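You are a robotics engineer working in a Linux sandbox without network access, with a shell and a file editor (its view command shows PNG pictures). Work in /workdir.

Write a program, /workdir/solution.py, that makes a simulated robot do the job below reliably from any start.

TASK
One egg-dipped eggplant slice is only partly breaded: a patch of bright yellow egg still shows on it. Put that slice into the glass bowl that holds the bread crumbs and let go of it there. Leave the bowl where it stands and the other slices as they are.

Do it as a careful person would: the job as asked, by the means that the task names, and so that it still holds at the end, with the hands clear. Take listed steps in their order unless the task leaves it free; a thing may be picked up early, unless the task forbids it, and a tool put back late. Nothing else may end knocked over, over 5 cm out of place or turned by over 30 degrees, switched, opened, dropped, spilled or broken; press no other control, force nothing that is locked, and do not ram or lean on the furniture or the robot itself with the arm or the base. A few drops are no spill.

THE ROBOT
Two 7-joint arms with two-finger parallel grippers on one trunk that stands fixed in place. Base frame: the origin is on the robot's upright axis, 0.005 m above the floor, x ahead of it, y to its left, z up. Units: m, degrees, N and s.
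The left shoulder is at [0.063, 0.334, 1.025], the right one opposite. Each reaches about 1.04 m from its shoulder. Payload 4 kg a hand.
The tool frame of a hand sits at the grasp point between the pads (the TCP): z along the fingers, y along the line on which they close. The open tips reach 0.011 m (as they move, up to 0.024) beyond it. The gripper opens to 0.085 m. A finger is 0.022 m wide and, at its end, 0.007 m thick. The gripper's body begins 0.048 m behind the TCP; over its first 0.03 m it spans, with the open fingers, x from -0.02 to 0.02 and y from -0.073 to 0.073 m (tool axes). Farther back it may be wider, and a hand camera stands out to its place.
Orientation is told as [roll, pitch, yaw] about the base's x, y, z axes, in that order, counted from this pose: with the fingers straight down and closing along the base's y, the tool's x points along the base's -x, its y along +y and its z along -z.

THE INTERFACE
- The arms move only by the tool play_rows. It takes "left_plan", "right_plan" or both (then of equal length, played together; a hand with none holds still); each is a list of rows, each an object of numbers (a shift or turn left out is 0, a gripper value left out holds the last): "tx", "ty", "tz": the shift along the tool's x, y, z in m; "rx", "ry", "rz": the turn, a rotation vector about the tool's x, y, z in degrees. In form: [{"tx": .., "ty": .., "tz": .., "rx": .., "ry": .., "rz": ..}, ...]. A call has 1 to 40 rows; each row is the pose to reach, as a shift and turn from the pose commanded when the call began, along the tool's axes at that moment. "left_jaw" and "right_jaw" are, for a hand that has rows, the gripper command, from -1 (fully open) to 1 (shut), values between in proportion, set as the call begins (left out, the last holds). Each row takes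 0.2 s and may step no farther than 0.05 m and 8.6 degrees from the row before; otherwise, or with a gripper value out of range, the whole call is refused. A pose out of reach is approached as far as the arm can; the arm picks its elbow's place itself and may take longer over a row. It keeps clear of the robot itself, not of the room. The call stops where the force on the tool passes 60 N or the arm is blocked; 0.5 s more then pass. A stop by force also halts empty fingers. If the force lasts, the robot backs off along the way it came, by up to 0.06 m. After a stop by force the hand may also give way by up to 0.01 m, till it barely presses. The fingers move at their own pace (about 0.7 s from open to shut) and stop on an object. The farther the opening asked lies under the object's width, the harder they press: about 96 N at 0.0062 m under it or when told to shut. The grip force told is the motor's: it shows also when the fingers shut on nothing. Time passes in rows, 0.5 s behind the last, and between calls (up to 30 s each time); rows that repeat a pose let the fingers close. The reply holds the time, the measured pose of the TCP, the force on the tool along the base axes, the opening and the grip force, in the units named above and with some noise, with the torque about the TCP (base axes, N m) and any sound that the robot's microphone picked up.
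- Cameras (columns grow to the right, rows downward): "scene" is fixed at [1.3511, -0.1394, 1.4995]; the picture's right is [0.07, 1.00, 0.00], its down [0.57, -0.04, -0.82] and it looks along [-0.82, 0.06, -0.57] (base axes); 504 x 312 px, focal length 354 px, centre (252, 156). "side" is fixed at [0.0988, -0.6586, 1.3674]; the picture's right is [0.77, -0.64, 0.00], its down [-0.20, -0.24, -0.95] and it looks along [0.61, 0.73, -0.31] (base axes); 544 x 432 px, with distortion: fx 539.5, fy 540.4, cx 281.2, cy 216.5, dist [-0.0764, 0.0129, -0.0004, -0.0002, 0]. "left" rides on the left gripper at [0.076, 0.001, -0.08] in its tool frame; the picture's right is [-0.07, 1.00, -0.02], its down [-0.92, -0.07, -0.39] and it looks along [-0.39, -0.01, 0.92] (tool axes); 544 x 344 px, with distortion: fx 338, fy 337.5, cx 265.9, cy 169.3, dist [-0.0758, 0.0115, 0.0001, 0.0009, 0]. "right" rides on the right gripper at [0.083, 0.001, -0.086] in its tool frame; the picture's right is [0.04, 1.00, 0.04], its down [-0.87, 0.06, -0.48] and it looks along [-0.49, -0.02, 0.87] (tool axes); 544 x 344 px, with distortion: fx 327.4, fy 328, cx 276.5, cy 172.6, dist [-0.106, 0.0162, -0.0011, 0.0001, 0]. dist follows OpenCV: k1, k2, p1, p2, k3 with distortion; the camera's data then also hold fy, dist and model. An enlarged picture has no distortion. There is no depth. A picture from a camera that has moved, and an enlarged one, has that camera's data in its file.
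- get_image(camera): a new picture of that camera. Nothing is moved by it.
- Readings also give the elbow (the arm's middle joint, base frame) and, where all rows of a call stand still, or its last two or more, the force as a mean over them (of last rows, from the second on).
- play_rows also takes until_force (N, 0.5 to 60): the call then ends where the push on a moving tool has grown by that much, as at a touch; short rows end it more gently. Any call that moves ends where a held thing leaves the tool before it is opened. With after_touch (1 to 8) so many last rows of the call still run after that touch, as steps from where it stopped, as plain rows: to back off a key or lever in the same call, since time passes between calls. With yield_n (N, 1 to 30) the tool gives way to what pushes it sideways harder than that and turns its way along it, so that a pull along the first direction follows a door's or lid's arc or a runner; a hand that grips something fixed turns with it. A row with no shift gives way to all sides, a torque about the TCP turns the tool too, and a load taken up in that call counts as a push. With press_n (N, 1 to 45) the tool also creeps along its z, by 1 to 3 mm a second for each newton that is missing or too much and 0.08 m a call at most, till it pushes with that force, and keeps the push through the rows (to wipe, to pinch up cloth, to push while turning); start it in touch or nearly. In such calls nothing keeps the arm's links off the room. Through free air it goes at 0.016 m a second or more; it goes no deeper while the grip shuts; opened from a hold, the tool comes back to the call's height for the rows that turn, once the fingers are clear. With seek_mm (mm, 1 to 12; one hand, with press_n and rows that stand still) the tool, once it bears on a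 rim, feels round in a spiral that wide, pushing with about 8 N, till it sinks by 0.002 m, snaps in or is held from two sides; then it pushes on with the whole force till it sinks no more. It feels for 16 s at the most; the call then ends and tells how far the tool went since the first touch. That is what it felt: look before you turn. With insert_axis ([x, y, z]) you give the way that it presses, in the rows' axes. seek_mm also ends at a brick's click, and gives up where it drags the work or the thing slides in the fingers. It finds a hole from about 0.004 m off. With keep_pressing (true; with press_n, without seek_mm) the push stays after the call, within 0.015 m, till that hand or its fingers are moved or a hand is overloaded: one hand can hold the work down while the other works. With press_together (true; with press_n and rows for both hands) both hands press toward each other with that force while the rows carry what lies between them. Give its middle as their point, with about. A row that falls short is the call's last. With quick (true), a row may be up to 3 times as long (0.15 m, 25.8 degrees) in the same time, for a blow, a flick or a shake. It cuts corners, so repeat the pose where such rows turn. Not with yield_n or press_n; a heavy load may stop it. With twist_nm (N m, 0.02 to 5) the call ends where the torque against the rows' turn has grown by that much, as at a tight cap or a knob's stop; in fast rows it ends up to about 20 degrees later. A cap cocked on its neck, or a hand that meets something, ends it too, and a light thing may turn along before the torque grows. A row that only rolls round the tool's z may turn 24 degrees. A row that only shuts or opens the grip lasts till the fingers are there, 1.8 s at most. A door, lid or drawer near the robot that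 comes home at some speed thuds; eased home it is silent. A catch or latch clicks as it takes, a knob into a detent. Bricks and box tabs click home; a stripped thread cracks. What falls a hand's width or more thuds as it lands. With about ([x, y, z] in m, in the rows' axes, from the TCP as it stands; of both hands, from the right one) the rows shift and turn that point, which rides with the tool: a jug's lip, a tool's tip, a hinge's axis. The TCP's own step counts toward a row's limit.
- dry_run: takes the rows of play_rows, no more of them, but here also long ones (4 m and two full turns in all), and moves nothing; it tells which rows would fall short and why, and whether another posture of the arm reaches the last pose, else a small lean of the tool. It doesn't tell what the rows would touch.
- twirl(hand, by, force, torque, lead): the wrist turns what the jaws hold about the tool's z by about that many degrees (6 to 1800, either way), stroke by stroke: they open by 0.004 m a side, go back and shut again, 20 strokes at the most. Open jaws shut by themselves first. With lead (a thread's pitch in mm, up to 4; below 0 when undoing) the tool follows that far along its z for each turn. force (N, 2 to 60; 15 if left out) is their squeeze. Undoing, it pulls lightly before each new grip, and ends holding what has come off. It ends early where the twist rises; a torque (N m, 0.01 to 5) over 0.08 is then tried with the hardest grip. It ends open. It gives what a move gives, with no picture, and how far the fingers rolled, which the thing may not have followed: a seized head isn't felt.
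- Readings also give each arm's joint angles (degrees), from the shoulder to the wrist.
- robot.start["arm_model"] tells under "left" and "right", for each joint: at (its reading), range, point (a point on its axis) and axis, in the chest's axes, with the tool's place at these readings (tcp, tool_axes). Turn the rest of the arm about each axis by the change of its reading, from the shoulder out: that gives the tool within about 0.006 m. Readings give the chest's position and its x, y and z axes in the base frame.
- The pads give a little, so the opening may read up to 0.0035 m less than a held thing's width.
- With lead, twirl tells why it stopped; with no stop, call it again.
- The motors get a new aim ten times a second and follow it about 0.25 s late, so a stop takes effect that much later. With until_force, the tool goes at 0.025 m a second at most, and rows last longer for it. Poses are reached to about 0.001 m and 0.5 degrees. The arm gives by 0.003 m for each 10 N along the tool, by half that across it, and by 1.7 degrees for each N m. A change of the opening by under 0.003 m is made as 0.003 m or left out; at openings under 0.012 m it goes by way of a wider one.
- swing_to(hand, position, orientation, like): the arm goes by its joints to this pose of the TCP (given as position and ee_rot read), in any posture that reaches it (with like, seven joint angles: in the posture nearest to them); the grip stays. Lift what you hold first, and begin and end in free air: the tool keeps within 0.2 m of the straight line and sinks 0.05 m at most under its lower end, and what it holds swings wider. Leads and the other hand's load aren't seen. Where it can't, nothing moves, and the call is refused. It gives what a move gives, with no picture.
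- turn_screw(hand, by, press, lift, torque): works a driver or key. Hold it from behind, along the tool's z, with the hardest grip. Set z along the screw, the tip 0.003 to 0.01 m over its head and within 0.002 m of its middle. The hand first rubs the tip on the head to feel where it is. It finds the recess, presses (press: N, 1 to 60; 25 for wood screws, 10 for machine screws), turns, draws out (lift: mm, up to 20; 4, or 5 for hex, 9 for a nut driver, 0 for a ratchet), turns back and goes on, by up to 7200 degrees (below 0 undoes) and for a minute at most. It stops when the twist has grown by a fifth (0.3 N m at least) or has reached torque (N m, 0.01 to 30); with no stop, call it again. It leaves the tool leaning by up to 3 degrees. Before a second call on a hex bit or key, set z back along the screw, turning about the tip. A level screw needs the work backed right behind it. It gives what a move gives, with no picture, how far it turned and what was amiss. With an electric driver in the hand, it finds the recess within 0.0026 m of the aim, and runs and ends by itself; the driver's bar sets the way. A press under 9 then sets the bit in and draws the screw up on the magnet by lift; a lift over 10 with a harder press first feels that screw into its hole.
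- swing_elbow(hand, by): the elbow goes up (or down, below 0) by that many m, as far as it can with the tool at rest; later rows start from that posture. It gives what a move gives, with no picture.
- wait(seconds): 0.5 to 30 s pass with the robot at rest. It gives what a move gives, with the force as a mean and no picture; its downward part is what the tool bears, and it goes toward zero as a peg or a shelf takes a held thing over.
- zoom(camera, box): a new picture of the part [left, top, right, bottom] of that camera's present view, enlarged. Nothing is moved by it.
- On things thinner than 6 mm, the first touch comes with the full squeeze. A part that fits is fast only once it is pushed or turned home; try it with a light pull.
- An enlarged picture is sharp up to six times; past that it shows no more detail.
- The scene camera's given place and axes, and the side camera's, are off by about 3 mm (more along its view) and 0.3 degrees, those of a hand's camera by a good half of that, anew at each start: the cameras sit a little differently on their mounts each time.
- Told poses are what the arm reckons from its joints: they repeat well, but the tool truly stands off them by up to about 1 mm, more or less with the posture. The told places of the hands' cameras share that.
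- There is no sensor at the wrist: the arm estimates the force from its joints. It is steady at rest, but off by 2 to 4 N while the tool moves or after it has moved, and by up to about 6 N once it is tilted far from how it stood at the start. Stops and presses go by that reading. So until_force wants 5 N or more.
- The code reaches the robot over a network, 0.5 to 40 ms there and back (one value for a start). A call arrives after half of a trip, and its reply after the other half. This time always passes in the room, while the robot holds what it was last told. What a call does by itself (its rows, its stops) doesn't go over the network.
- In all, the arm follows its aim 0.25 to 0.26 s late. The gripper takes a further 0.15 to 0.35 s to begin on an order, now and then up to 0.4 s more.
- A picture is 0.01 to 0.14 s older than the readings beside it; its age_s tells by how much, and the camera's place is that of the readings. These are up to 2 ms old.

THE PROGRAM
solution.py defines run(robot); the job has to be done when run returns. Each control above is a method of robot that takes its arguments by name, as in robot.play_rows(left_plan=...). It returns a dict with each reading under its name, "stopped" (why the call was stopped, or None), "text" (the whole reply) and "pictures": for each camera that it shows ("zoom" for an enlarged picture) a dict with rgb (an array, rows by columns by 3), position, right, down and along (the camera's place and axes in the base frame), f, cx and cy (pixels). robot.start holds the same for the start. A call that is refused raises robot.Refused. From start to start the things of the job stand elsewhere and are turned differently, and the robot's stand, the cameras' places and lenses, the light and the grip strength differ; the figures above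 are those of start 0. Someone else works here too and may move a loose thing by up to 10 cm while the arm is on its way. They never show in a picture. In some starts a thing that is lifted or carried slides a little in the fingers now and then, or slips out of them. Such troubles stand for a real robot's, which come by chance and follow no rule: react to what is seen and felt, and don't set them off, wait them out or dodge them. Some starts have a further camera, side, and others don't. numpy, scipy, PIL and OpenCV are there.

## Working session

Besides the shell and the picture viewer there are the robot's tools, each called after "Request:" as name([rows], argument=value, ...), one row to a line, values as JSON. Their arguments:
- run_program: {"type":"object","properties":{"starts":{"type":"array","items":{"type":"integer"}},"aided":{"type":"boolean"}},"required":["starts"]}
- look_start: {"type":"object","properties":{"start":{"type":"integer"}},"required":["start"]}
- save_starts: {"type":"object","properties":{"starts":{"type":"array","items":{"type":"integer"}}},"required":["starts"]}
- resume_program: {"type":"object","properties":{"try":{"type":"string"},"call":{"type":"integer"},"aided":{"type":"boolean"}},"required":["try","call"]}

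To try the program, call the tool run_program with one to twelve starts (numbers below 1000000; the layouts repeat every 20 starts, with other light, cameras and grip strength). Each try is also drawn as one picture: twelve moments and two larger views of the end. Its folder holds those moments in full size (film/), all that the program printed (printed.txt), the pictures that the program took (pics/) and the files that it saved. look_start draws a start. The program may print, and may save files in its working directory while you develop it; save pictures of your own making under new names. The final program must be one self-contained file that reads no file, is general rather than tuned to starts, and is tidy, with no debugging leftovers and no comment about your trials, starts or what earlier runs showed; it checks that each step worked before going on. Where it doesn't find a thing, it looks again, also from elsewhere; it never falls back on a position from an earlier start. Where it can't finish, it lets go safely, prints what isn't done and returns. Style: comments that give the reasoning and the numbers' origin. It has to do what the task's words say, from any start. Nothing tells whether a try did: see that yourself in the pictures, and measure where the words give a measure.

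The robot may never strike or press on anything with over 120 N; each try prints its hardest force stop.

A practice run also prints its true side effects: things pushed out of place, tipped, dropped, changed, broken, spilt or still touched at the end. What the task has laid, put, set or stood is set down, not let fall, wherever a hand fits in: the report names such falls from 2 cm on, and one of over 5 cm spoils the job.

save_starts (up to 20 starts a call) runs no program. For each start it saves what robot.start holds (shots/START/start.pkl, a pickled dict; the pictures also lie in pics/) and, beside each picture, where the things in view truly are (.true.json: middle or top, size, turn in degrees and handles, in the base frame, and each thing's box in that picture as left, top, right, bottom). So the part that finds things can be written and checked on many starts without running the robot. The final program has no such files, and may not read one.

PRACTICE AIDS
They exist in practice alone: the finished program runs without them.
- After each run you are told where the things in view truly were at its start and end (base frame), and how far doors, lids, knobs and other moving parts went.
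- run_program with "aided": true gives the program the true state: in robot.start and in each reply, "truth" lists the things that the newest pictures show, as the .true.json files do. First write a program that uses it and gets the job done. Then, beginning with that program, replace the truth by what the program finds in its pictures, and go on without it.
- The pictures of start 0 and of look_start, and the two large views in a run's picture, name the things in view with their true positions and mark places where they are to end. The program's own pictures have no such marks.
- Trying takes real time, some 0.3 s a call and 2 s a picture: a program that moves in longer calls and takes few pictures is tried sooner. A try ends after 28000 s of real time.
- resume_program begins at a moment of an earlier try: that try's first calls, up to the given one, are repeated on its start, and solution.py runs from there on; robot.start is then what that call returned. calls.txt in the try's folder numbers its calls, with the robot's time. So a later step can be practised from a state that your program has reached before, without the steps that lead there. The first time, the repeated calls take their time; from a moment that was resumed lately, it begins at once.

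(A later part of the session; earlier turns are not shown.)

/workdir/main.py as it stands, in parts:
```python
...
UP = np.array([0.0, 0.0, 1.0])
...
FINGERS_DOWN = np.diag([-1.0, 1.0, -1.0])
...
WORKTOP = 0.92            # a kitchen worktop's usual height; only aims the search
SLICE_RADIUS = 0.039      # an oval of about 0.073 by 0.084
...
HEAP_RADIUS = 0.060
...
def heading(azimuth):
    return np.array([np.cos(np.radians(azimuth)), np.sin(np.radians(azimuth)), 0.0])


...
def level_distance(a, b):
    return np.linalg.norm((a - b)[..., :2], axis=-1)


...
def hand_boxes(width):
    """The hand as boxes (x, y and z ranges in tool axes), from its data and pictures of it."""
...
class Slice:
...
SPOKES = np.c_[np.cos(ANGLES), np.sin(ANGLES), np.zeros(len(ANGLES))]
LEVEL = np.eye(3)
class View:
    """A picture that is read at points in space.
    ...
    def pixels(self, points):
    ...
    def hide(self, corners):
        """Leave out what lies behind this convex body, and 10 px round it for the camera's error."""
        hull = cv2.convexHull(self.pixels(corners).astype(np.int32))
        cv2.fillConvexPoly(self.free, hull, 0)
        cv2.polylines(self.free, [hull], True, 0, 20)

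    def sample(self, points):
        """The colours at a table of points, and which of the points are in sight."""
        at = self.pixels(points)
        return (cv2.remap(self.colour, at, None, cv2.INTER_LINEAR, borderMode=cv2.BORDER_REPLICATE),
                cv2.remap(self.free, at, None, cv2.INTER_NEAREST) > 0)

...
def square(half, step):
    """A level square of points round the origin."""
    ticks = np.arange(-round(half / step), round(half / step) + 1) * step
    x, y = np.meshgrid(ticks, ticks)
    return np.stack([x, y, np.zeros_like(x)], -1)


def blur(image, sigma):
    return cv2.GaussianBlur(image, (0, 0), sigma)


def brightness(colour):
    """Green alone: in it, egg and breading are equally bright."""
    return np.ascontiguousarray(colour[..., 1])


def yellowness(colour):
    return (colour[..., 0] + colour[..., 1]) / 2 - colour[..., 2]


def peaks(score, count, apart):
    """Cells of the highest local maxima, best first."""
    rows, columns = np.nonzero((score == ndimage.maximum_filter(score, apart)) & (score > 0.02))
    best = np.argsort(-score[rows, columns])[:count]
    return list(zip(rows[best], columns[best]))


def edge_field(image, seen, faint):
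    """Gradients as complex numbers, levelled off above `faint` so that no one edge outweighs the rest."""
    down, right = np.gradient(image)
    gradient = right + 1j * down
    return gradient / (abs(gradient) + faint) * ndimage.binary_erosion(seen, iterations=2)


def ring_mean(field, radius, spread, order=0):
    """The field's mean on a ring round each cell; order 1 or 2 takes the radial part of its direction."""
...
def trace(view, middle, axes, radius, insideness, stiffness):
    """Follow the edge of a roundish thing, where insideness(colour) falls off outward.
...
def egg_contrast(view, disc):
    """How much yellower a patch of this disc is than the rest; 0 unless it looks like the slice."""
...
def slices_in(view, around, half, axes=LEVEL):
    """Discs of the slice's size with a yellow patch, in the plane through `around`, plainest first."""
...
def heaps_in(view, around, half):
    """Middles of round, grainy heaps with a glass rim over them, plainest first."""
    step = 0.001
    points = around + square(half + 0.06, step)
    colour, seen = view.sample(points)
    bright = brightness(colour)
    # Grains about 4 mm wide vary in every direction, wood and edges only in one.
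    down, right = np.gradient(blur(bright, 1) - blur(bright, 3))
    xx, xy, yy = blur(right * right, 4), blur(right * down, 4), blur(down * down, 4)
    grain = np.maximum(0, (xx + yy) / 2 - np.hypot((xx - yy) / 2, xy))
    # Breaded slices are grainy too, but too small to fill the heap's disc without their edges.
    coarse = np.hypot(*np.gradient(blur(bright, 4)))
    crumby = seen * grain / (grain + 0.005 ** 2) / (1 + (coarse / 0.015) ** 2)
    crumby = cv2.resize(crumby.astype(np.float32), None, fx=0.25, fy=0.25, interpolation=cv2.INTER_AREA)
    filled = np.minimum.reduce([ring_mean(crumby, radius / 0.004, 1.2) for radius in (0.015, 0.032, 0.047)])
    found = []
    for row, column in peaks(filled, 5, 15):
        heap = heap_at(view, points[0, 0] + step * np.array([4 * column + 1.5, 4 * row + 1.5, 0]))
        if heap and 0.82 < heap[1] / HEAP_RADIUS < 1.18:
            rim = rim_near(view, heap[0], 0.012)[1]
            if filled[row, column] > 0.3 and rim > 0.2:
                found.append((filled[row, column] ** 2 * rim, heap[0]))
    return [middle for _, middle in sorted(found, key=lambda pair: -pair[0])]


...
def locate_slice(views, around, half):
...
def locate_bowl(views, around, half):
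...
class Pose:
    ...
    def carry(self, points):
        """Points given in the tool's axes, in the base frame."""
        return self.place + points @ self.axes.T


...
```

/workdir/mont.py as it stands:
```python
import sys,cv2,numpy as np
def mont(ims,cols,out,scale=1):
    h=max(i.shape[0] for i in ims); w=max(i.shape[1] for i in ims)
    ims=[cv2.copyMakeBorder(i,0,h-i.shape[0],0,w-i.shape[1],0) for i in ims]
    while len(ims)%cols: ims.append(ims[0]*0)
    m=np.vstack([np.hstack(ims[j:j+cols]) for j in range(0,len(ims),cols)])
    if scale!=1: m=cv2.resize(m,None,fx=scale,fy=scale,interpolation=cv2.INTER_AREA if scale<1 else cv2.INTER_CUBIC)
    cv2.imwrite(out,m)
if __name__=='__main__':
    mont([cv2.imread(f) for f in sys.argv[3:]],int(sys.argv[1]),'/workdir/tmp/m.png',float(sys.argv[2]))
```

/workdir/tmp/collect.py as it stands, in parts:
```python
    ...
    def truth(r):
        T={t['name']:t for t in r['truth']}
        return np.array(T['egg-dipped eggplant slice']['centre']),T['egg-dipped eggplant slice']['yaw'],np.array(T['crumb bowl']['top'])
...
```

Request:
run_program(starts=[0,1,2,3,5,7,8,24,29,31,32,33], aided=true)

```text
start 0: the program ran to its end; ended at 258 s after 153 calls; force stops 0; side effects: dipped slice broken; the hand isn't clear of dipped slice; picture: runs/016_start0/film.png
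truly, at the start (base frame, m): egg-dipped eggplant slice middle [0.89, -0.026, 0.921], turned 62.0 degrees; crumb bowl top [0.835, -0.204, 0.9], turned 2.0 degrees
truly, at the end (base frame, m): egg-dipped eggplant slice middle [0.888, -0.027, 0.921], turned 64.0 degrees; crumb bowl top [0.835, -0.204, 0.9], turned 2.0 degrees; raw eggplant slice middle [1.001, -0.041, 0.92], turned 0.0 degrees; wooden cutting board middle [1.06, 0.021, 0.905], turned -8.0 degrees; glass crumb bowl middle [0.835, -0.204, 0.93], turned 2.0 degrees; far cart drawer middle [0.966, -0.016, 0.758], slid to 0.0 (shut 0.0, open 0.28); glass egg bowl middle [1.04, -0.202, 0.93], turned -7.0 degrees; garlic powder jar middle [1.131, -0.127, 0.962], turned -3.0 degrees; brown jar cap middle [1.131, -0.127, 1.022], turned -3.0 degrees; breaded eggplant slice middle [0.902, 0.261, 0.906], turned -2.0 degrees; breaded eggplant slice middle [0.982, 0.244, 0.905], turned -8.0 degrees; breaded eggplant slice middle [1.066, 0.228, 0.905], turned -6.0 degrees; blue canister lid middle [1.197, 0.006, 0.92], turned -8.0 degrees; foil-lined baking pan middle [1.035, 0.291, 0.91], turned -8.0 degrees; can of tomatoes middle [1.004, -0.363, 0.95], turned 118.0 degrees; bread crumb canister middle [1.196, -0.196, 0.981], turned 26.0 degrees
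truly, parts that move: far cart drawer slides from 0 (shut) to 280 (open) mm: 0 at the start, 0 to 0 on the way, 0 at the end
W71.7 [66: ev1 F3.0] W70.6 [66: ev1 F2.6] W70.5 [64: ev3 F2.2] W68.7 [64: ev2 F2.3] W68.3 [62: ev0 F4.4] W68.4 [62: ev1 F3.6] W66.9

start 1: the program ran to its end; ended at 250 s after 153 calls; force stops 0; side effects: the hand isn't clear of dipped slice; picture: runs/016_start1/film.png
truly, at the start (base frame, m): egg-dipped eggplant slice middle [0.856, -0.056, 0.931], turned 62.0 degrees; crumb bowl top [0.814, -0.23, 0.911], turned 176.0 degrees
truly, at the end (base frame, m): egg-dipped eggplant slice middle [0.859, -0.056, 0.931], turned 59.0 degrees; crumb bowl top [0.814, -0.23, 0.911], turned 176.0 degrees; raw eggplant slice middle [0.968, -0.071, 0.93], turned 0.0 degrees; wooden cutting board middle [1.026, -0.009, 0.916], turned -8.0 degrees; glass crumb bowl middle [0.814, -0.23, 0.941], turned 176.0 degrees; far cart drawer middle [0.947, -0.041, 0.769], slid to 0.0 (shut 0.0, open 0.28); glass egg bowl middle [1.027, -0.224, 0.941], turned -5.0 degrees; garlic powder jar middle [1.116, -0.146, 0.972], turned -1.0 degrees; brown jar cap middle [1.116, -0.146, 1.033], turned -1.0 degrees; breaded eggplant slice middle [0.906, 0.238, 0.916], turned -6.0 degrees; breaded eggplant slice middle [0.987, 0.224, 0.915], turned -7.0 degrees; blue canister lid middle [1.164, -0.024, 0.931], turned -8.0 degrees; breaded eggplant slice middle [1.068, 0.211, 0.916], turned -7.0 degrees; raw eggplant slice middle [1.199, 0.05, 0.943], turned 12.0 degrees; raw eggplant slice middle [1.202, 0.053, 0.931], turned 32.0 degrees; pepper mill middle [0.953, -0.405, 0.996], turned 67.0 degrees
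truly, parts that move: far cart drawer slides from 0 (shut) to 280 (open) mm: 0 at the start, 0 to 0 on the way, 0 at the end
W70.2 [66: ev0 F1.4] W69.9 [66: ev0 F1.3] W70.0 [64: ev0 F2.0] W69.8 [64: ev0 F1.6] W69.9 [62: ev0 F2.4] W66.9 [62: ev3 F1.4] W67.0

start 2: the program ran to its end; ended at 252 s after 153 calls; force stops 0; side effects: dipped slice broken; the hand isn't clear of dipped slice; picture: runs/016_start2/film.png
truly, at the start (base frame, m): egg-dipped eggplant slice middle [0.871, -0.059, 0.916], turned 62.0 degrees; crumb bowl top [0.84, -0.227, 0.895], turned -1.0 degrees
truly, at the end (base frame, m): egg-dipped eggplant slice middle [0.872, -0.061, 0.916], turned 58.0 degrees; crumb bowl top [0.84, -0.227, 0.895], turned -1.0 degrees; raw eggplant slice middle [0.982, -0.073, 0.915], turned 0.0 degrees; glass crumb bowl middle [0.84, -0.227, 0.925], turned -1.0 degrees; wooden cutting board middle [1.04, -0.01, 0.9], turned -8.0 degrees; far cart drawer middle [0.961, -0.041, 0.753], slid to 0.0 (shut 0.0, open 0.28); glass egg bowl middle [1.036, -0.227, 0.925], turned -7.0 degrees; garlic powder jar middle [1.164, -0.132, 0.957], turned 18.0 degrees; blue canister lid middle [1.178, -0.025, 0.915], turned -8.0 degrees; brown jar cap middle [1.164, -0.132, 1.017], turned 18.0 degrees; breaded eggplant slice middle [0.966, 0.273, 0.9], turned -13.0 degrees; breaded eggplant slice middle [0.887, 0.295, 0.901], turned -13.0 degrees; breaded eggplant slice middle [1.045, 0.252, 0.9], turned -13.0 degrees; raw eggplant slice middle [1.212, 0.051, 0.928], turned 12.0 degrees; dish soap middle [0.975, -0.407, 1.003], turned 72.0 degrees; bread crumb canister middle [1.192, -0.22, 0.976], turned 26.0 degrees
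truly, parts that move: far cart drawer slides from 0 (shut) to 280 (open) mm: 0 at the start, 0 to 0 on the way, 0 at the end
W71.6 [66: ev3 F1.4] W70.3 [66: ev0 F1.4] W70.4 [64: ev2 F1.6] W68.1 [64: ev0 F1.6] W68.1 [62: ev2 F1.6] W66.6 [62: ev0 F1.7] W66.6

start 3: the program ran to its end; ended at 251 s after 153 calls; force stops 0; side effects: the hand isn't clear of dipped slice; picture: runs/016_start3/film.png
truly, at the start (base frame, m): egg-dipped eggplant slice middle [0.894, -0.028, 0.932], turned 66.0 degrees; crumb bowl top [0.856, -0.195, 0.911], turned 172.0 degrees
truly, at the end (base frame, m): egg-dipped eggplant slice middle [0.896, -0.028, 0.932], turned 65.0 degrees; crumb bowl top [0.856, -0.195, 0.911], turned 172.0 degrees; raw eggplant slice middle [1.006, -0.035, 0.931], turned 4.0 degrees; wooden cutting board middle [1.06, 0.032, 0.916], turned -4.0 degrees; glass crumb bowl middle [0.856, -0.195, 0.941], turned 172.0 degrees; far cart drawer middle [0.977, -0.006, 0.769], slid to 0.0 (shut 0.0, open 0.28); glass egg bowl middle [1.055, -0.19, 0.941], turned -6.0 degrees; breaded eggplant slice middle [0.986, 0.255, 0.916], turned -6.0 degrees; breaded eggplant slice middle [0.906, 0.271, 0.917], turned 0.0 degrees; garlic powder jar middle [1.188, -0.086, 0.973], turned 45.0 degrees; blue canister lid middle [1.198, 0.026, 0.931], turned -4.0 degrees; brown jar cap middle [1.188, -0.086, 1.033], turned 45.0 degrees; breaded eggplant slice middle [1.068, 0.243, 0.916], turned -5.0 degrees; pepper mill middle [0.982, -0.355, 0.996], turned 135.0 degrees; bread crumb canister middle [1.211, -0.18, 0.992], turned 27.0 degrees; raw eggplant slice middle [1.227, 0.103, 0.944], turned 16.0 degrees
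truly, parts that move: far cart drawer slides from 0 (shut) to 280 (open) mm: 0 at the start, 0 to 0 on the way, 0 at the end
W71.2 [66: ev1 F3.1] W70.9 [66: ev0 F3.3] W71.2 [64: ev0 F4.2] W71.0 [64: ev0 F4.4] W71.1 [62: ev0 F6.2] W71.0 [62: ev0 F5.5] W71.1

start 5: the program ran to its end; ended at 259 s after 153 calls; force stops 0; side effects: the hand isn't clear of dipped slice; picture: runs/016_start5/film.png
truly, at the start (base frame, m): egg-dipped eggplant slice middle [0.841, 0.116, 0.925], turned 75.0 degrees; crumb bowl top [0.83, -0.062, 0.904], turned 178.0 degrees
truly, at the end (base frame, m): egg-dipped eggplant slice middle [0.843, 0.113, 0.925], turned 71.0 degrees; crumb bowl top [0.83, -0.062, 0.904], turned 178.0 degrees; raw eggplant slice middle [0.953, 0.126, 0.924], turned 13.0 degrees; wooden cutting board middle [0.995, 0.2, 0.909], turned 5.0 degrees; glass crumb bowl middle [0.83, -0.062, 0.935], turned 178.0 degrees; far cart drawer middle [0.921, 0.153, 0.763], slid to 0.0 (shut 0.0, open 0.28); glass egg bowl middle [1.032, -0.014, 0.935], turned 5.0 degrees; garlic powder jar middle [1.106, 0.078, 0.966], turned 9.0 degrees; brown jar cap middle [1.106, 0.078, 1.027], turned 9.0 degrees; breaded eggplant slice middle [0.805, 0.415, 0.91], turned 3.0 degrees; breaded eggplant slice middle [0.891, 0.415, 0.909], turned 3.0 degrees; blue canister lid middle [1.133, 0.217, 0.924], turned 5.0 degrees; breaded eggplant slice middle [0.977, 0.416, 0.91], turned 3.0 degrees; bread crumb canister middle [1.183, 0.023, 0.986], turned 38.0 degrees; raw eggplant slice middle [1.149, 0.298, 0.937], turned 25.0 degrees; raw eggplant slice middle [1.153, 0.301, 0.925], turned 45.0 degrees
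truly, parts that move: far cart drawer slides from 0 (shut) to 280 (open) mm: 0 at the start, 0 to 0 on the way, 0 at the end
W72.1 [66: ev0 F1.3] W71.8 [66: ev0 F1.3] W72.1 [64: ev1 F2.0] W71.9 [64: ev0 F1.9] W71.6 [62: ev0 F2.8] W72.1 [62: ev0 F2.7] W72.0

start 7: the program ran to its end; ended at 290 s after 153 calls; force stops 0; side effects: dipped slice broken; the hand isn't clear of dipped slice; picture: runs/016_start7/film.png
truly, at the start (base frame, m): egg-dipped eggplant slice middle [0.887, 0.205, 0.926], turned 76.0 degrees; crumb bowl top [0.89, 0.051, 0.906], turned -174.0 degrees
truly, at the end (base frame, m): egg-dipped eggplant slice middle [0.889, 0.205, 0.926], turned 84.0 degrees; crumb bowl top [0.89, 0.051, 0.906], turned -174.0 degrees; raw eggplant slice middle [0.999, 0.218, 0.925], turned 14.0 degrees; glass crumb bowl middle [0.89, 0.051, 0.936], turned -174.0 degrees; wooden cutting board middle [1.04, 0.293, 0.91], turned 6.0 degrees; far cart drawer middle [0.961, 0.238, 0.764], slid to 0.0 (shut 0.0, open 0.28); glass egg bowl middle [1.076, 0.074, 0.936], turned 6.0 degrees; garlic powder jar middle [1.147, 0.168, 0.967], turned 10.0 degrees; brown jar cap middle [1.147, 0.168, 1.028], turned 10.0 degrees; breaded eggplant slice middle [0.827, 0.485, 0.911], turned 6.0 degrees; breaded eggplant slice middle [0.913, 0.49, 0.91], turned 6.0 degrees; blue canister lid middle [1.178, 0.312, 0.926], turned 6.0 degrees; breaded eggplant slice middle [0.998, 0.496, 0.911], turned 6.0 degrees; can of tomatoes middle [1.027, -0.074, 0.956], turned -32.0 degrees; foil-lined baking pan middle [0.96, 0.553, 0.915], turned 5.0 degrees; bread crumb canister middle [1.226, 0.115, 0.987], turned 39.0 degrees
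truly, parts that move: far cart drawer slides from 0 (shut) to 280 (open) mm: 0 at the start, 0 to 0 on the way, 0 at the end
W72.0 [66: ev2 F1.4] W70.7 [66: ev1 F1.1] W70.8 [64: ev1 F1.2] W70.8 [64: ev1 F1.6] W70.8 [62: ev1 F1.3] W67.2 [62: ev2 F1.4] W67.7

start 8: the program ran to its end; ended at 249 s after 153 calls; force stops 0; side effects: the hand isn't clear of dipped slice; picture: runs/016_start8/film.png
truly, at the start (base frame, m): egg-dipped eggplant slice middle [0.829, 0.142, 0.929], turned 76.0 degrees; crumb bowl top [0.807, -0.02, 0.909], turned -85.0 degrees
truly, at the end (base frame, m): egg-dipped eggplant slice middle [0.83, 0.14, 0.929], turned 83.0 degrees; crumb bowl top [0.807, -0.02, 0.909], turned -85.0 degrees; raw eggplant slice middle [0.94, 0.155, 0.928], turned 14.0 degrees; glass crumb bowl middle [0.807, -0.02, 0.939], turned -85.0 degrees; wooden cutting board middle [0.982, 0.23, 0.913], turned 6.0 degrees; far cart drawer middle [0.903, 0.175, 0.767], slid to 0.0 (shut 0.0, open 0.28); glass egg bowl middle [1.017, 0.012, 0.939], turned 6.0 degrees; garlic powder jar middle [1.089, 0.105, 0.97], turned 10.0 degrees; brown jar cap middle [1.089, 0.105, 1.031], turned 10.0 degrees; breaded eggplant slice middle [0.782, 0.428, 0.914], turned 17.0 degrees; breaded eggplant slice middle [0.864, 0.448, 0.913], turned 17.0 degrees; blue canister lid middle [1.119, 0.249, 0.929], turned 6.0 degrees; breaded eggplant slice middle [0.945, 0.469, 0.914], turned 17.0 degrees; pepper mill middle [1.002, -0.164, 0.994], turned 175.0 degrees; bread crumb canister middle [1.168, 0.053, 0.99], turned 39.0 degrees; raw eggplant slice middle [1.134, 0.33, 0.941], turned 26.0 degrees
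truly, parts that move: far cart drawer slides from 0 (shut) to 280 (open) mm: 0 at the start, 0 to 0 on the way, 0 at the end
W72.4 [66: ev0 F1.5] W72.7 [66: ev0 F1.2] W72.6 [64: ev0 F1.4] W72.7 [64: ev0 F1.7] W72.8 [62: ev0 F2.1] W72.8 [62: ev0 F2.1] W72.5

start 24: the program ran to its end; ended at 258 s after 153 calls; force stops 0; side effects: the hand isn't clear of dipped slice; picture: runs/016_start24/film.png
truly, at the start (base frame, m): egg-dipped eggplant slice middle [0.896, 0.06, 0.929], turned 66.0 degrees; crumb bowl top [0.859, -0.16, 0.909], turned -178.0 degrees
truly, at the end (base frame, m): egg-dipped eggplant slice middle [0.896, 0.061, 0.929], turned 74.0 degrees; crumb bowl top [0.859, -0.16, 0.909], turned -178.0 degrees; raw eggplant slice middle [1.008, 0.055, 0.928], turned 4.0 degrees; wooden cutting board middle [1.062, 0.121, 0.913], turned -4.0 degrees; far cart drawer middle [0.975, 0.081, 0.767], slid to 0.0 (shut 0.0, open 0.28); glass crumb bowl middle [0.859, -0.16, 0.939], turned -178.0 degrees; glass egg bowl middle [1.059, -0.1, 0.939], turned -4.0 degrees; garlic powder jar middle [1.146, -0.02, 0.97], turned 0.0 degrees; brown jar cap middle [1.146, -0.02, 1.031], turned 0.0 degrees; breaded eggplant slice middle [0.884, 0.347, 0.914], turned -4.0 degrees; breaded eggplant slice middle [0.97, 0.337, 0.913], turned -4.0 degrees; breaded eggplant slice middle [1.055, 0.329, 0.914], turned -4.0 degrees; blue canister lid middle [1.2, 0.117, 0.929], turned -4.0 degrees; foil-lined baking pan middle [1.027, 0.391, 0.917], turned -5.0 degrees; bread crumb canister middle [1.215, -0.085, 0.99], turned 29.0 degrees; breaded eggplant slice middle [1.147, 0.328, 0.914], turned -4.0 degrees
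truly, parts that move: far cart drawer slides from 0 (shut) to 280 (open) mm: 0 at the start, 0 to 0 on the way, 0 at the end
W72.6 [66: ev2 F3.9] W72.8 [66: ev1 F4.0] W72.5 [64: ev3 F3.7] W71.0 [64: ev2 F3.7] W70.8 [62: ev1 F5.1] W69.7 [62: ev0 F5.4] W69.7

start 29: the program ran to its end; ended at 249 s after 153 calls; force stops 0; side effects: the hand isn't clear of dipped slice; picture: runs/016_start29/film.png
truly, at the start (base frame, m): egg-dipped eggplant slice middle [0.843, 0.053, 0.933], turned 66.0 degrees; crumb bowl top [0.808, -0.097, 0.913], turned -91.0 degrees
truly, at the end (base frame, m): egg-dipped eggplant slice middle [0.843, 0.049, 0.933], turned 68.0 degrees; crumb bowl top [0.808, -0.097, 0.913], turned -91.0 degrees; raw eggplant slice middle [0.955, 0.045, 0.932], turned 4.0 degrees; glass crumb bowl middle [0.808, -0.097, 0.943], turned -91.0 degrees; wooden cutting board middle [1.009, 0.111, 0.918], turned -4.0 degrees; far cart drawer middle [0.928, 0.076, 0.771], slid to 0.0 (shut 0.0, open 0.28); glass egg bowl middle [1.012, -0.105, 0.943], turned -4.0 degrees; breaded eggplant slice middle [0.839, 0.344, 0.918], turned -4.0 degrees; breaded eggplant slice middle [0.924, 0.334, 0.917], turned -4.0 degrees; brown jar cap middle [1.135, -0.002, 1.035], turned 47.0 degrees; breaded eggplant slice middle [1.009, 0.325, 0.918], turned -4.0 degrees; can of tomatoes middle [0.939, -0.265, 0.963], turned -92.0 degrees; bread crumb canister middle [1.168, -0.091, 0.994], turned 29.0 degrees; foil-lined baking pan middle [0.982, 0.386, 0.921], turned -5.0 degrees; foil seal middle [1.175, -0.092, 1.089], turned to 12.0 degrees (shut 0.0, open 150.0); breaded eggplant slice middle [0.86, 0.443, 0.917], turned -4.0 degrees
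truly, parts that move: far cart drawer slides from 0 (shut) to 280 (open) mm: 0 at the start, 0 to 0 on the way, 0 at the end; foil seal turns from 0 (shut) to 150 (open) degrees: 12 at the start, 12 to 12 on the way, 12 at the end
W72.1 [66: ev1 F4.1] W71.7 [66: ev0 F3.8] W71.8 [64: ev0 F4.9] W71.9 [64: ev0 F5.4] W71.8 [62: ev0 F6.8] W72.0 [62: ev0 F6.9] W72.0

start 31: the program ran to its end; ended at 253 s after 153 calls; force stops 0; side effects: the hand isn't clear of dipped slice; picture: runs/016_start31/film.png
truly, at the start (base frame, m): egg-dipped eggplant slice middle [0.872, 0.173, 0.932], turned 75.0 degrees; crumb bowl top [0.861, -0.052, 0.912], turned 106.0 degrees
truly, at the end (base frame, m): egg-dipped eggplant slice middle [0.873, 0.174, 0.932], turned 97.0 degrees; crumb bowl top [0.861, -0.052, 0.912], turned 106.0 degrees; raw eggplant slice middle [0.984, 0.184, 0.931], turned 13.0 degrees; wooden cutting board middle [1.027, 0.258, 0.917], turned 5.0 degrees; far cart drawer middle [0.894, 0.201, 0.77], slid to 0.0525 (shut 0.0, open 0.28); glass crumb bowl middle [0.861, -0.052, 0.942], turned 106.0 degrees; glass egg bowl middle [1.058, 0.039, 0.942], turned 5.0 degrees; brown jar cap middle [1.131, 0.132, 1.034], turned 9.0 degrees; breaded eggplant slice middle [0.822, 0.456, 0.917], turned 5.0 degrees; breaded eggplant slice middle [0.905, 0.459, 0.916], turned 5.0 degrees; breaded eggplant slice middle [0.987, 0.463, 0.917], turned 5.0 degrees; blue canister lid middle [1.164, 0.275, 0.932], turned 5.0 degrees; foil-lined baking pan middle [0.952, 0.52, 0.921], turned 3.0 degrees; breaded eggplant slice middle [1.075, 0.476, 0.917], turned 5.0 degrees; breaded eggplant slice middle [0.827, 0.557, 0.916], turned 5.0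 degrees; dish soap middle [1.058, -0.16, 1.019], turned -163.0 degrees
truly, parts that move: far cart drawer slides from 0 (shut) to 280 (open) mm: 52.5 at the start, 52.5 to 52.5 on the way, 52.5 at the end
W71.6 [66: ev1 F2.7] W70.7 [66: ev0 F2.1] W70.8 [64: ev1 F3.3] W69.1 [64: ev1 F2.8] W68.5 [62: ev0 F3.6] W69.0 [62: ev0 F3.6] W68.8

start 32: the program ran to its end; ended at 257 s after 153 calls; force stops 0; side effects: the hand isn't clear of dipped slice; picture: runs/016_start32/film.png
truly, at the start (base frame, m): egg-dipped eggplant slice middle [0.884, 0.118, 0.924], turned 68.0 degrees; crumb bowl top [0.885, -0.104, 0.904], turned -81.0 degrees
truly, at the end (base frame, m): egg-dipped eggplant slice middle [0.888, 0.117, 0.924], turned 80.0 degrees; crumb bowl top [0.885, -0.104, 0.904], turned -81.0 degrees; raw eggplant slice middle [0.996, 0.114, 0.923], turned 6.0 degrees; wooden cutting board middle [1.048, 0.182, 0.909], turned -2.0 degrees; far cart drawer middle [0.979, 0.133, 0.762], slid to 0.0 (shut 0.0, open 0.28); glass crumb bowl middle [0.885, -0.104, 0.934], turned -81.0 degrees; glass egg bowl middle [1.082, -0.038, 0.934], turned 2.0 degrees; garlic powder jar middle [1.16, 0.051, 0.966], turned 6.0 degrees; brown jar cap middle [1.16, 0.051, 1.026], turned 6.0 degrees; breaded eggplant slice middle [0.937, 0.419, 0.909], turned -6.0 degrees; blue canister lid middle [1.186, 0.181, 0.924], turned -2.0 degrees; breaded eggplant slice middle [0.856, 0.431, 0.91], turned -1.0 degrees; breaded eggplant slice middle [1.021, 0.407, 0.909], turned -3.0 degrees; breaded eggplant slice middle [1.108, 0.41, 0.909], turned -3.0 degrees; foil-lined baking pan middle [0.988, 0.474, 0.914], turned -6.0 degrees; bread crumb canister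 middle [1.235, -0.007, 0.985], turned 35.0 degrees
truly, parts that move: far cart drawer slides from 0 (shut) to 280 (open) mm: 0 at the start, 0 to 0 on the way, 0 at the end
W74.2 [66: ev0 F2.1] W74.1 [66: ev0 F1.9] W73.5 [64: ev0 F2.4] W73.5 [64: ev0 F2.4] W73.0 [62: ev0 F2.7] W72.7 [62: ev0 F2.6] W72.7

start 33: the program ran to its end; ended at 248 s after 153 calls; force stops 0; side effects: the hand isn't clear of dipped slice; picture: runs/016_start33/film.png
truly, at the start (base frame, m): egg-dipped eggplant slice middle [0.856, 0.017, 0.916], turned 72.0 degrees; crumb bowl top [0.848, -0.135, 0.895], turned -2.0 degrees
truly, at the end (base frame, m): egg-dipped eggplant slice middle [0.859, 0.017, 0.916], turned 74.0 degrees; crumb bowl top [0.848, -0.135, 0.895], turned -2.0 degrees; raw eggplant slice middle [0.968, 0.022, 0.915], turned 10.0 degrees; glass crumb bowl middle [0.848, -0.135, 0.925], turned -2.0 degrees; wooden cutting board middle [1.014, 0.093, 0.9], turned 2.0 degrees; far cart drawer middle [0.943, 0.052, 0.753], slid to 0.0 (shut 0.0, open 0.28); glass egg bowl middle [1.041, -0.123, 0.925], turned 0.0 degrees; garlic powder jar middle [1.121, -0.037, 0.957], turned 4.0 degrees; brown jar cap middle [1.121, -0.037, 1.017], turned 4.0 degrees; breaded eggplant slice middle [0.841, 0.31, 0.901], turned 0.0 degrees; breaded eggplant slice middle [0.923, 0.307, 0.9], turned 0.0 degrees; blue canister lid middle [1.153, 0.103, 0.915], turned 2.0 degrees; breaded eggplant slice middle [1.005, 0.304, 0.9], turned 0.0 degrees; pepper mill middle [1.012, -0.29, 0.98], turned -106.0 degrees; raw eggplant slice middle [1.174, 0.182, 0.928], turned 22.0 degrees; raw eggplant slice middle [1.177, 0.186, 0.916], turned 42.0 degrees
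truly, parts that move: far cart drawer slides from 0 (shut) to 280 (open) mm: 0 at the start, 0 to 0 on the way, 0 at the end
W73.0 [66: ev0 F1.9] W72.9 [66: ev0 F2.0] W72.8 [64: ev0 F2.5] W73.0 [64: ev0 F2.7] W73.0 [62: ev0 F3.2] W73.0 [62: ev0 F3.2] W73.0
```

```bash
cd /workdir && cat > tmp/lib.py <<'EOF'
import sys,pickle,glob; sys.path.insert(0,'/workdir')
from main import *
from mont import mont
np.set_printoptions(precision=3,suppress=True,linewidth=170)
def views(d):
    """(index, where, view, truth, readings, hand) of each picture of a run"""
    L=pickle.load(open(d+'/log.pkl','rb')); out=[]; last=L[0][2]
    for i,(n,kw,r,w) in enumerate(L):
        if 'time' in r: last=r
        if n=='get_image':
            h=kw['camera']; v=View(r['pictures'][h])
            pose=Pose(np.array(last[h+'_position']),Rotation.from_euler('xyz',last[h+'_ee_rot'],degrees=True).as_matrix()@FINGERS_DOWN)
            for box in hand_boxes(last[h+'_grip_width']):
                c=np.stack(np.meshgrid(*box),-1).reshape(-1,3)
                if c[:,2].min()>-0.05: v.hide(pose.carry(c))
            v.i=i; v.where=w; v.truth={t['name']:t for t in r.get('truth',[])}; v.pose=pose; v.hand=h; v.last=last
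            out.append(v)
    return out,{t['name']:t for t in L[0][2].get('truth',[])}
def draw(v,*loops):
    im=v.picture['rgb'][...,::-1].copy()
    for k,l in enumerate(loops):
        cv2.polylines(im,[(v.pixels(l)*16).astype(np.int32)],True,[(0,0,255),(255,0,0),(0,255,0),(255,0,255)][k%4],1,cv2.LINE_AA,4)
    return im
SL='egg-dipped eggplant slice'
EOF
python3 - <<'EOF'
import sys; sys.path.insert(0,'/workdir/tmp')
from lib import *
for n in range(21,31):
    V,T=views(f'runs/009_start{n}'); print(n,T[SL]['size'],[v.truth['glass crumb bowl']['size'] for v in V if 'glass crumb bowl' in v.truth][:1])
ims=[]
c=np.array([.86,0,WORKTOP])
V,T=views('runs/009_start23'); B=locate_bowl(V[:2],c,.45); print(B,T['crumb bowl'])
for v in V[:2]:
    ds=slices_in(v,B.middle+.012*UP,.04); print([(d.middle,egg_contrast(v,d)) for d in ds])
    ims.append(draw(v,B.middle+.06*SPOKES,*[d.middle+d.outline for d in ds]))
V,T=views('runs/009_start30'); S=[v for v in V if 'survey' in v.where]
B=locate_bowl(S[:2],c,.45); print(B); print(locate_bowl(S[2:4],c,.45)); d=locate_slice(S[2:6],c+(0,.17,0),.45); print(d.middle,d.axes,S[3].truth[SL])
for v in S[2:6]:
    ds=slices_in(v,B.middle+.012*UP,.04); print([(d.middle,egg_contrast(v,d)) for d in ds])
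    ims.append(draw(v,B.middle+.06*SPOKES,d.middle+d.outline@d.axes.T,*[d.middle+d.outline for d in ds]))
mont(ims,2,'tmp/m.png',1.1)
EOF
```

```text
21 [0.073, 0.084, 0.012] [[0.174, 0.172, 0.07]]
22 [0.073, 0.084, 0.012] [[0.174, 0.172, 0.07]]
23 [0.073, 0.084, 0.012] [[0.174, 0.172, 0.07]]
24 [0.073, 0.084, 0.012] [[0.174, 0.172, 0.07]]
25 [0.073, 0.084, 0.012] [[0.174, 0.172, 0.07]]
26 [0.073, 0.084, 0.012] [[0.174, 0.172, 0.07]]
27 [0.073, 0.084, 0.012] [[0.174, 0.172, 0.07]]
28 [0.073, 0.084, 0.012] [[0.174, 0.172, 0.07]]
29 [0.073, 0.084, 0.012] [[0.174, 0.172, 0.07]]
30 [0.073, 0.084, 0.012] [[0.174, 0.172, 0.07]]
Bowl(middle=array([ 0.853, -0.195,  0.925]), scale=np.float64(0.9854423654879579)) {'name': 'crumb bowl', 'top': [0.855, -0.195, 0.911], 'size': [0.075, 0.075], 'yaw': 172.0}
[]
[(array([ 0.843, -0.236,  0.937]), np.float64(0.1540663719177246))]
Bowl(middle=array([ 0.809, -0.185,  0.914]), scale=np.float64(0.9877102288117031))
Bowl(middle=array([0.956, 0.281, 0.91 ]), scale=np.float64(1.06))
[ 0.828 -0.178  0.925] [[1. 0. 0.]
 [0. 1. 0.]
 [0. 0. 1.]] {'name': 'egg-dipped eggplant slice', 'centre': [0.828, -0.18, 0.923], 'size': [0.073, 0.084, 0.012], 'yaw': 92.0, 'tilt': 1, 'foot_top_z': [0.916, 0.929]}
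[]
[(array([ 0.829, -0.178,  0.926]), np.float64(0.5591585159301758)), (array([ 0.816, -0.207,  0.926]), np.float64(0.5106656074523926))]
[(array([ 0.828, -0.176,  0.926]), np.float64(0.21459176540374758))]
[]
```

View /workdir/tmp/m.png

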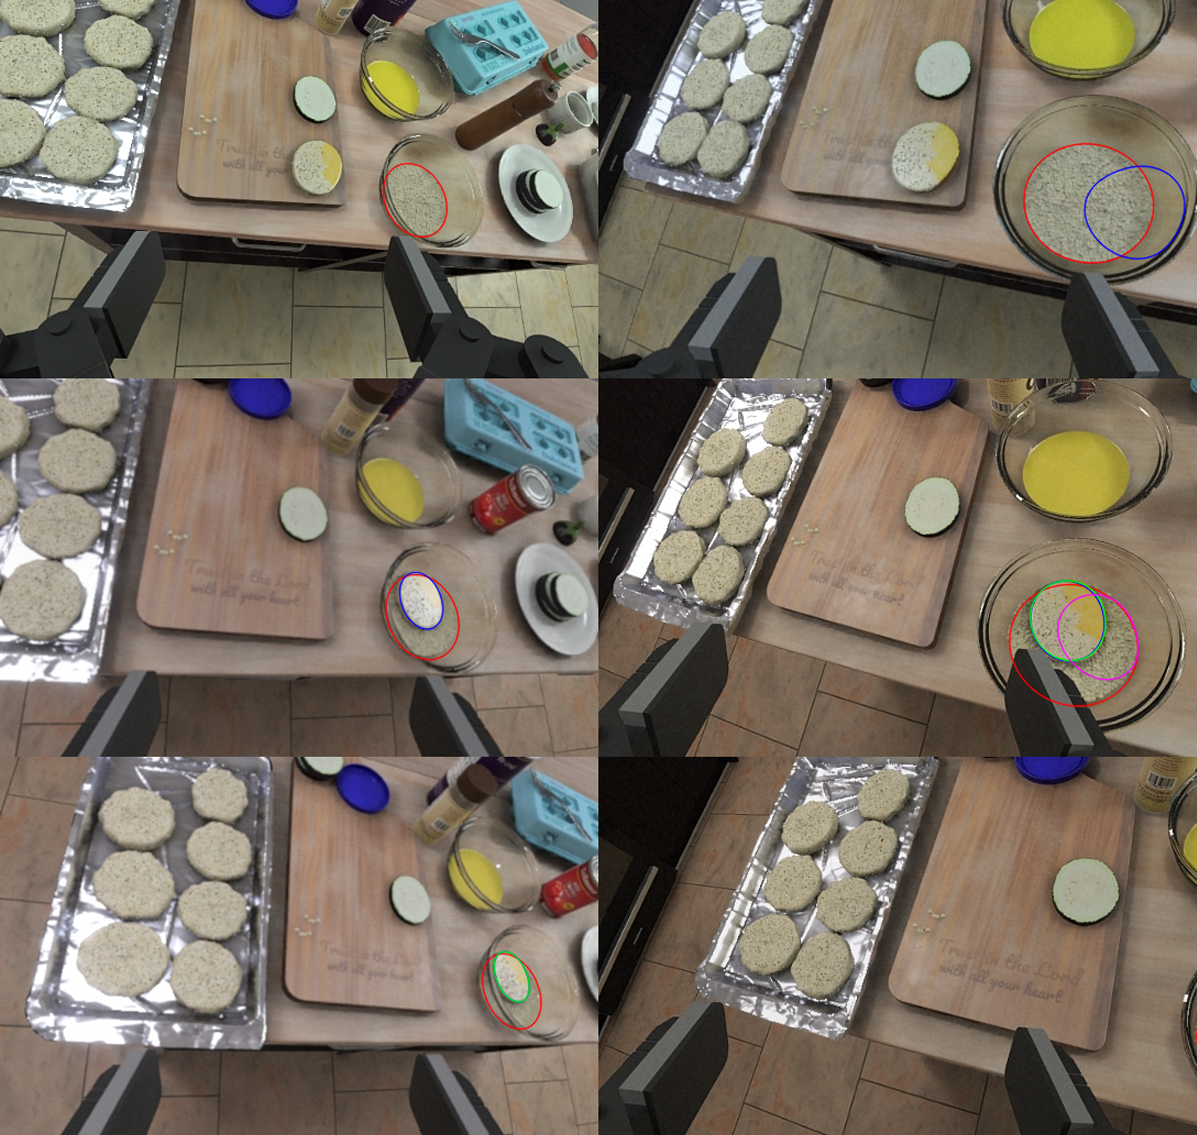

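```bash
cd /workdir && cat > tmp/stats.py <<'EOF'
import sys; sys.path.insert(0,'/workdir/tmp')
from lib import *
def feats(view,around,half):
    step=.002; points=around+square(half+.05,step); colour,seen=view.sample(points)
    roundness=-ring_mean(edge_field(blur(brightness(colour),1),seen,.04),SLICE_RADIUS/step,2,1)
    for cell in peaks(roundness,30,15):
        t=trace(view,points[cell],LEVEL,SLICE_RADIUS,brightness,.3)
        if t is None: continue
        d=Slice(t[0],LEVEL,t[1]); size=np.linalg.norm(d.outline,axis=1).mean()/SLICE_RADIUS; c=egg_contrast(view,d)
        if c<0.1 or not .82<size<1.18: continue
        inner=np.sqrt(np.linspace(.01,.8,30)); col,s=view.sample(d.middle+d.outline[:,None]*inner[:,None]); col=col[s]; y=yellowness(col)
        a,b=np.percentile(y,[25,90]); egg=y>(a+b)/2; dd=np.median(col[egg],0)-np.median(col[~egg],0)
        yield d.middle,[c,roundness[cell],t[2],size,dd[0]-dd[1],dd[1]-dd[2],(dd[0]-dd[1])/(dd[1]-dd[2]),c*roundness[cell]*t[2]**2]
rows={'board':[],'bowl':[],'false':[]}; miss=[]
for d in sys.argv[1:]:
    V,T=views(d)
    for v in [v for v in V if 'survey' in v.where][:4]:
        if SL not in v.truth: continue
        s=np.array(v.truth[SL]['centre'])+.006*UP; inb=level_distance(s,np.array(T['crumb bowl']['top']))<.06; got=0
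        for m,f in feats(v,np.array([.86,0,s[2]]),.45):
            if level_distance(m,s)<.01: rows['bowl' if inb else 'board'].append(f); got=1
            else: rows['false'].append(f+[level_distance(m,s)])
        if not got: miss.append((d[-2:],v.i,v.hand))
print('contrast round sharp size dRG dGB ratio score'); print('miss',miss)
for k,r in rows.items():
    r=np.array(r); print(k,len(r))
    print(np.percentile(r,[0,10,50,100],axis=0) if k!='false' else r[np.argsort(-r[:,7])][:10])
EOF
python3 tmp/stats.py runs/008_* runs/009_*
cat > tmp/stats2.py <<'EOF'
import sys; sys.path.insert(0,'/workdir/tmp')
from lib import *
import main,inspect
src=inspect.getsource(heaps_in).replace("found.append((filled[row, column] ** 2 * rim, heap[0]))","found.append((filled[row, column] ** 2 * rim, (heap[0],filled[row,column],rim,heap[1]/HEAP_RADIUS)))").replace("> 0.3 and rim > 0.2","> 0.2 and rim > 0.1")
exec(src)
rows={'bare':[],'covered':[],'false':[]};miss=[]
for d in sys.argv[1:]:
    V,T=views(d); b=np.array(T['crumb bowl']['top'])
    for v in [v for v in V if 'survey' in v.where][:4]:
        got=0
        for m,*f in heaps_in(v,np.array([.86,0,WORKTOP]),.45):
            k='false' if level_distance(m,b)>.03 else 'bare' if v.i<10 else 'covered'; rows[k].append(f+([*m[:2]] if k=='false' else [])); got|=k!='false'
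        if not got: miss.append((d[-2:],v.i,v.hand))
print('filled rim size',miss)
for k,r in rows.items():
    r=np.array(r); print(k,len(r))
    print(np.percentile(r,[0,10,50,100],axis=0) if k!='false' else r[np.argsort(-r[:,1])][:6])
EOF
python3 tmp/stats2.py runs/008_* runs/009_*
```

```text
contrast round sharp size dRG dGB ratio score
miss [('22', 35, 'right'), ('30', 39, 'right')]
board 24
[[0.204 0.277 0.833 0.958 0.034 0.15  0.094 0.087]
 [0.22  0.352 1.    0.97  0.041 0.168 0.125 0.103]
 [0.45  0.397 1.    0.985 0.056 0.369 0.209 0.163]
 [0.572 0.474 1.    0.999 0.099 0.477 0.278 0.216]]
bowl 16
[[0.106 0.21  1.    0.933 0.023 0.078 0.116 0.039]
 [0.106 0.265 1.    0.949 0.024 0.08  0.121 0.045]
 [0.368 0.337 1.    0.973 0.046 0.29  0.189 0.093]
 [0.586 0.456 1.    0.988 0.083 0.497 0.371 0.179]]
false 23
[[ 0.304  0.278  0.767  0.983  0.096  0.233  0.412  0.05   0.639]
 [ 0.283  0.263  0.733  0.924  0.104  0.221  0.469  0.04   0.479]
 [ 0.655  0.208  0.478  1.093 -0.005  0.602 -0.009  0.031  0.192]
 [ 0.651  0.206  0.456  1.116  0.003  0.602  0.005  0.028  0.266]
 [ 0.224  0.271  0.656  1.17   0.042  0.137  0.306  0.026  0.283]
 [ 0.226  0.254  0.656  1.175  0.043  0.132  0.327  0.025  0.32 ]
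 [ 0.219  0.27   0.511  1.165  0.023  0.203  0.114  0.015  0.344]
 [ 0.18   0.198  0.6    1.023  0.028  0.148  0.193  0.013  0.395]
 [ 0.132  0.248  0.578  1.131 -0.011  0.097 -0.109  0.011  0.115]
 [ 0.189  0.277  0.456  1.077  0.024  0.18   0.134  0.011  0.189]]
filled rim size [('22', 34, 'left'), ('22', 35, 'right'), ('24', 33, 'right'), ('26', 36, 'right'), ('29', 33, 'right'), ('30', 8, 'right'), ('30', 39, 'right')]
bare 21
[[0.463 0.293 0.879]
 [0.486 0.318 0.903]
 [0.623 0.468 0.982]
 [0.758 0.559 1.026]]
covered 14
[[0.375 0.178 0.824]
 [0.405 0.296 0.832]
 [0.491 0.433 0.984]
 [0.565 0.574 1.064]]
false 44
[[ 0.466  0.328  1.022  1.055  0.229]
 [ 0.287  0.264  0.91   1.147  0.36 ]
 [ 0.488  0.234  1.061  0.695 -0.02 ]
 [ 0.515  0.233  1.104  0.95   0.278]
 [ 0.352  0.232  0.896  0.708  0.047]
 [ 0.37   0.229  0.848  0.709  0.064]]
```

```bash
cd /workdir && python3 - <<'EOF'
import sys; sys.path.insert(0,'/workdir/tmp')
from lib import *
ims=[]
for n in range(21,31):
    V,T=views(f'runs/009_start{n}'); s=np.array(T[SL]['centre'])+.006*UP; out=[]
    for v in V[:3]:
        d=slices_in(v,s,.01)[0]; w=[np.ptp(d.outline@heading(a)) for a in range(0,180,3)]
        out.append(f'{v.hand} {1000*min(w):.1f} {1000*max(w):.1f}')
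    print(n,out)
    if n in (21,22,24,25,26,30):
        col,_=v.sample(d.middle+square(.05,.00025)); im=np.clip(np.exp(col)-8,0,255).astype(np.uint8)[...,::-1].copy()
        for p in (d.outline[:,:2]/.00025+200): cv2.circle(im,tuple(p.round().astype(int)),1,(0,0,255),-1)
        ims.append(im)
mont(ims,3,'tmp/m.png',1)
EOF
```

```text
21 ['left 72.0 82.0', 'right 72.0 82.3', 'right 71.9 83.1']
22 ['left 72.5 82.4', 'right 70.6 80.8', 'right 69.7 80.4']
23 ['left 71.9 82.1', 'right 71.0 81.0']
24 ['left 71.9 82.7', 'right 72.0 81.7', 'right 71.5 82.3']
25 ['left 71.5 82.2', 'right 71.3 81.2', 'left 70.6 81.9']
26 ['left 72.0 82.5', 'right 71.9 81.7', 'right 72.0 82.8']
27 ['left 72.2 82.8', 'right 70.6 80.8', 'left 72.3 83.3']
28 ['left 72.1 81.9', 'right 73.2 81.7', 'left 71.4 82.5']
29 ['left 72.6 83.2', 'right 72.0 81.3', 'left 72.1 83.0']
30 ['left 72.1 82.3', 'right 70.9 81.0', 'right 70.8 81.3']
```

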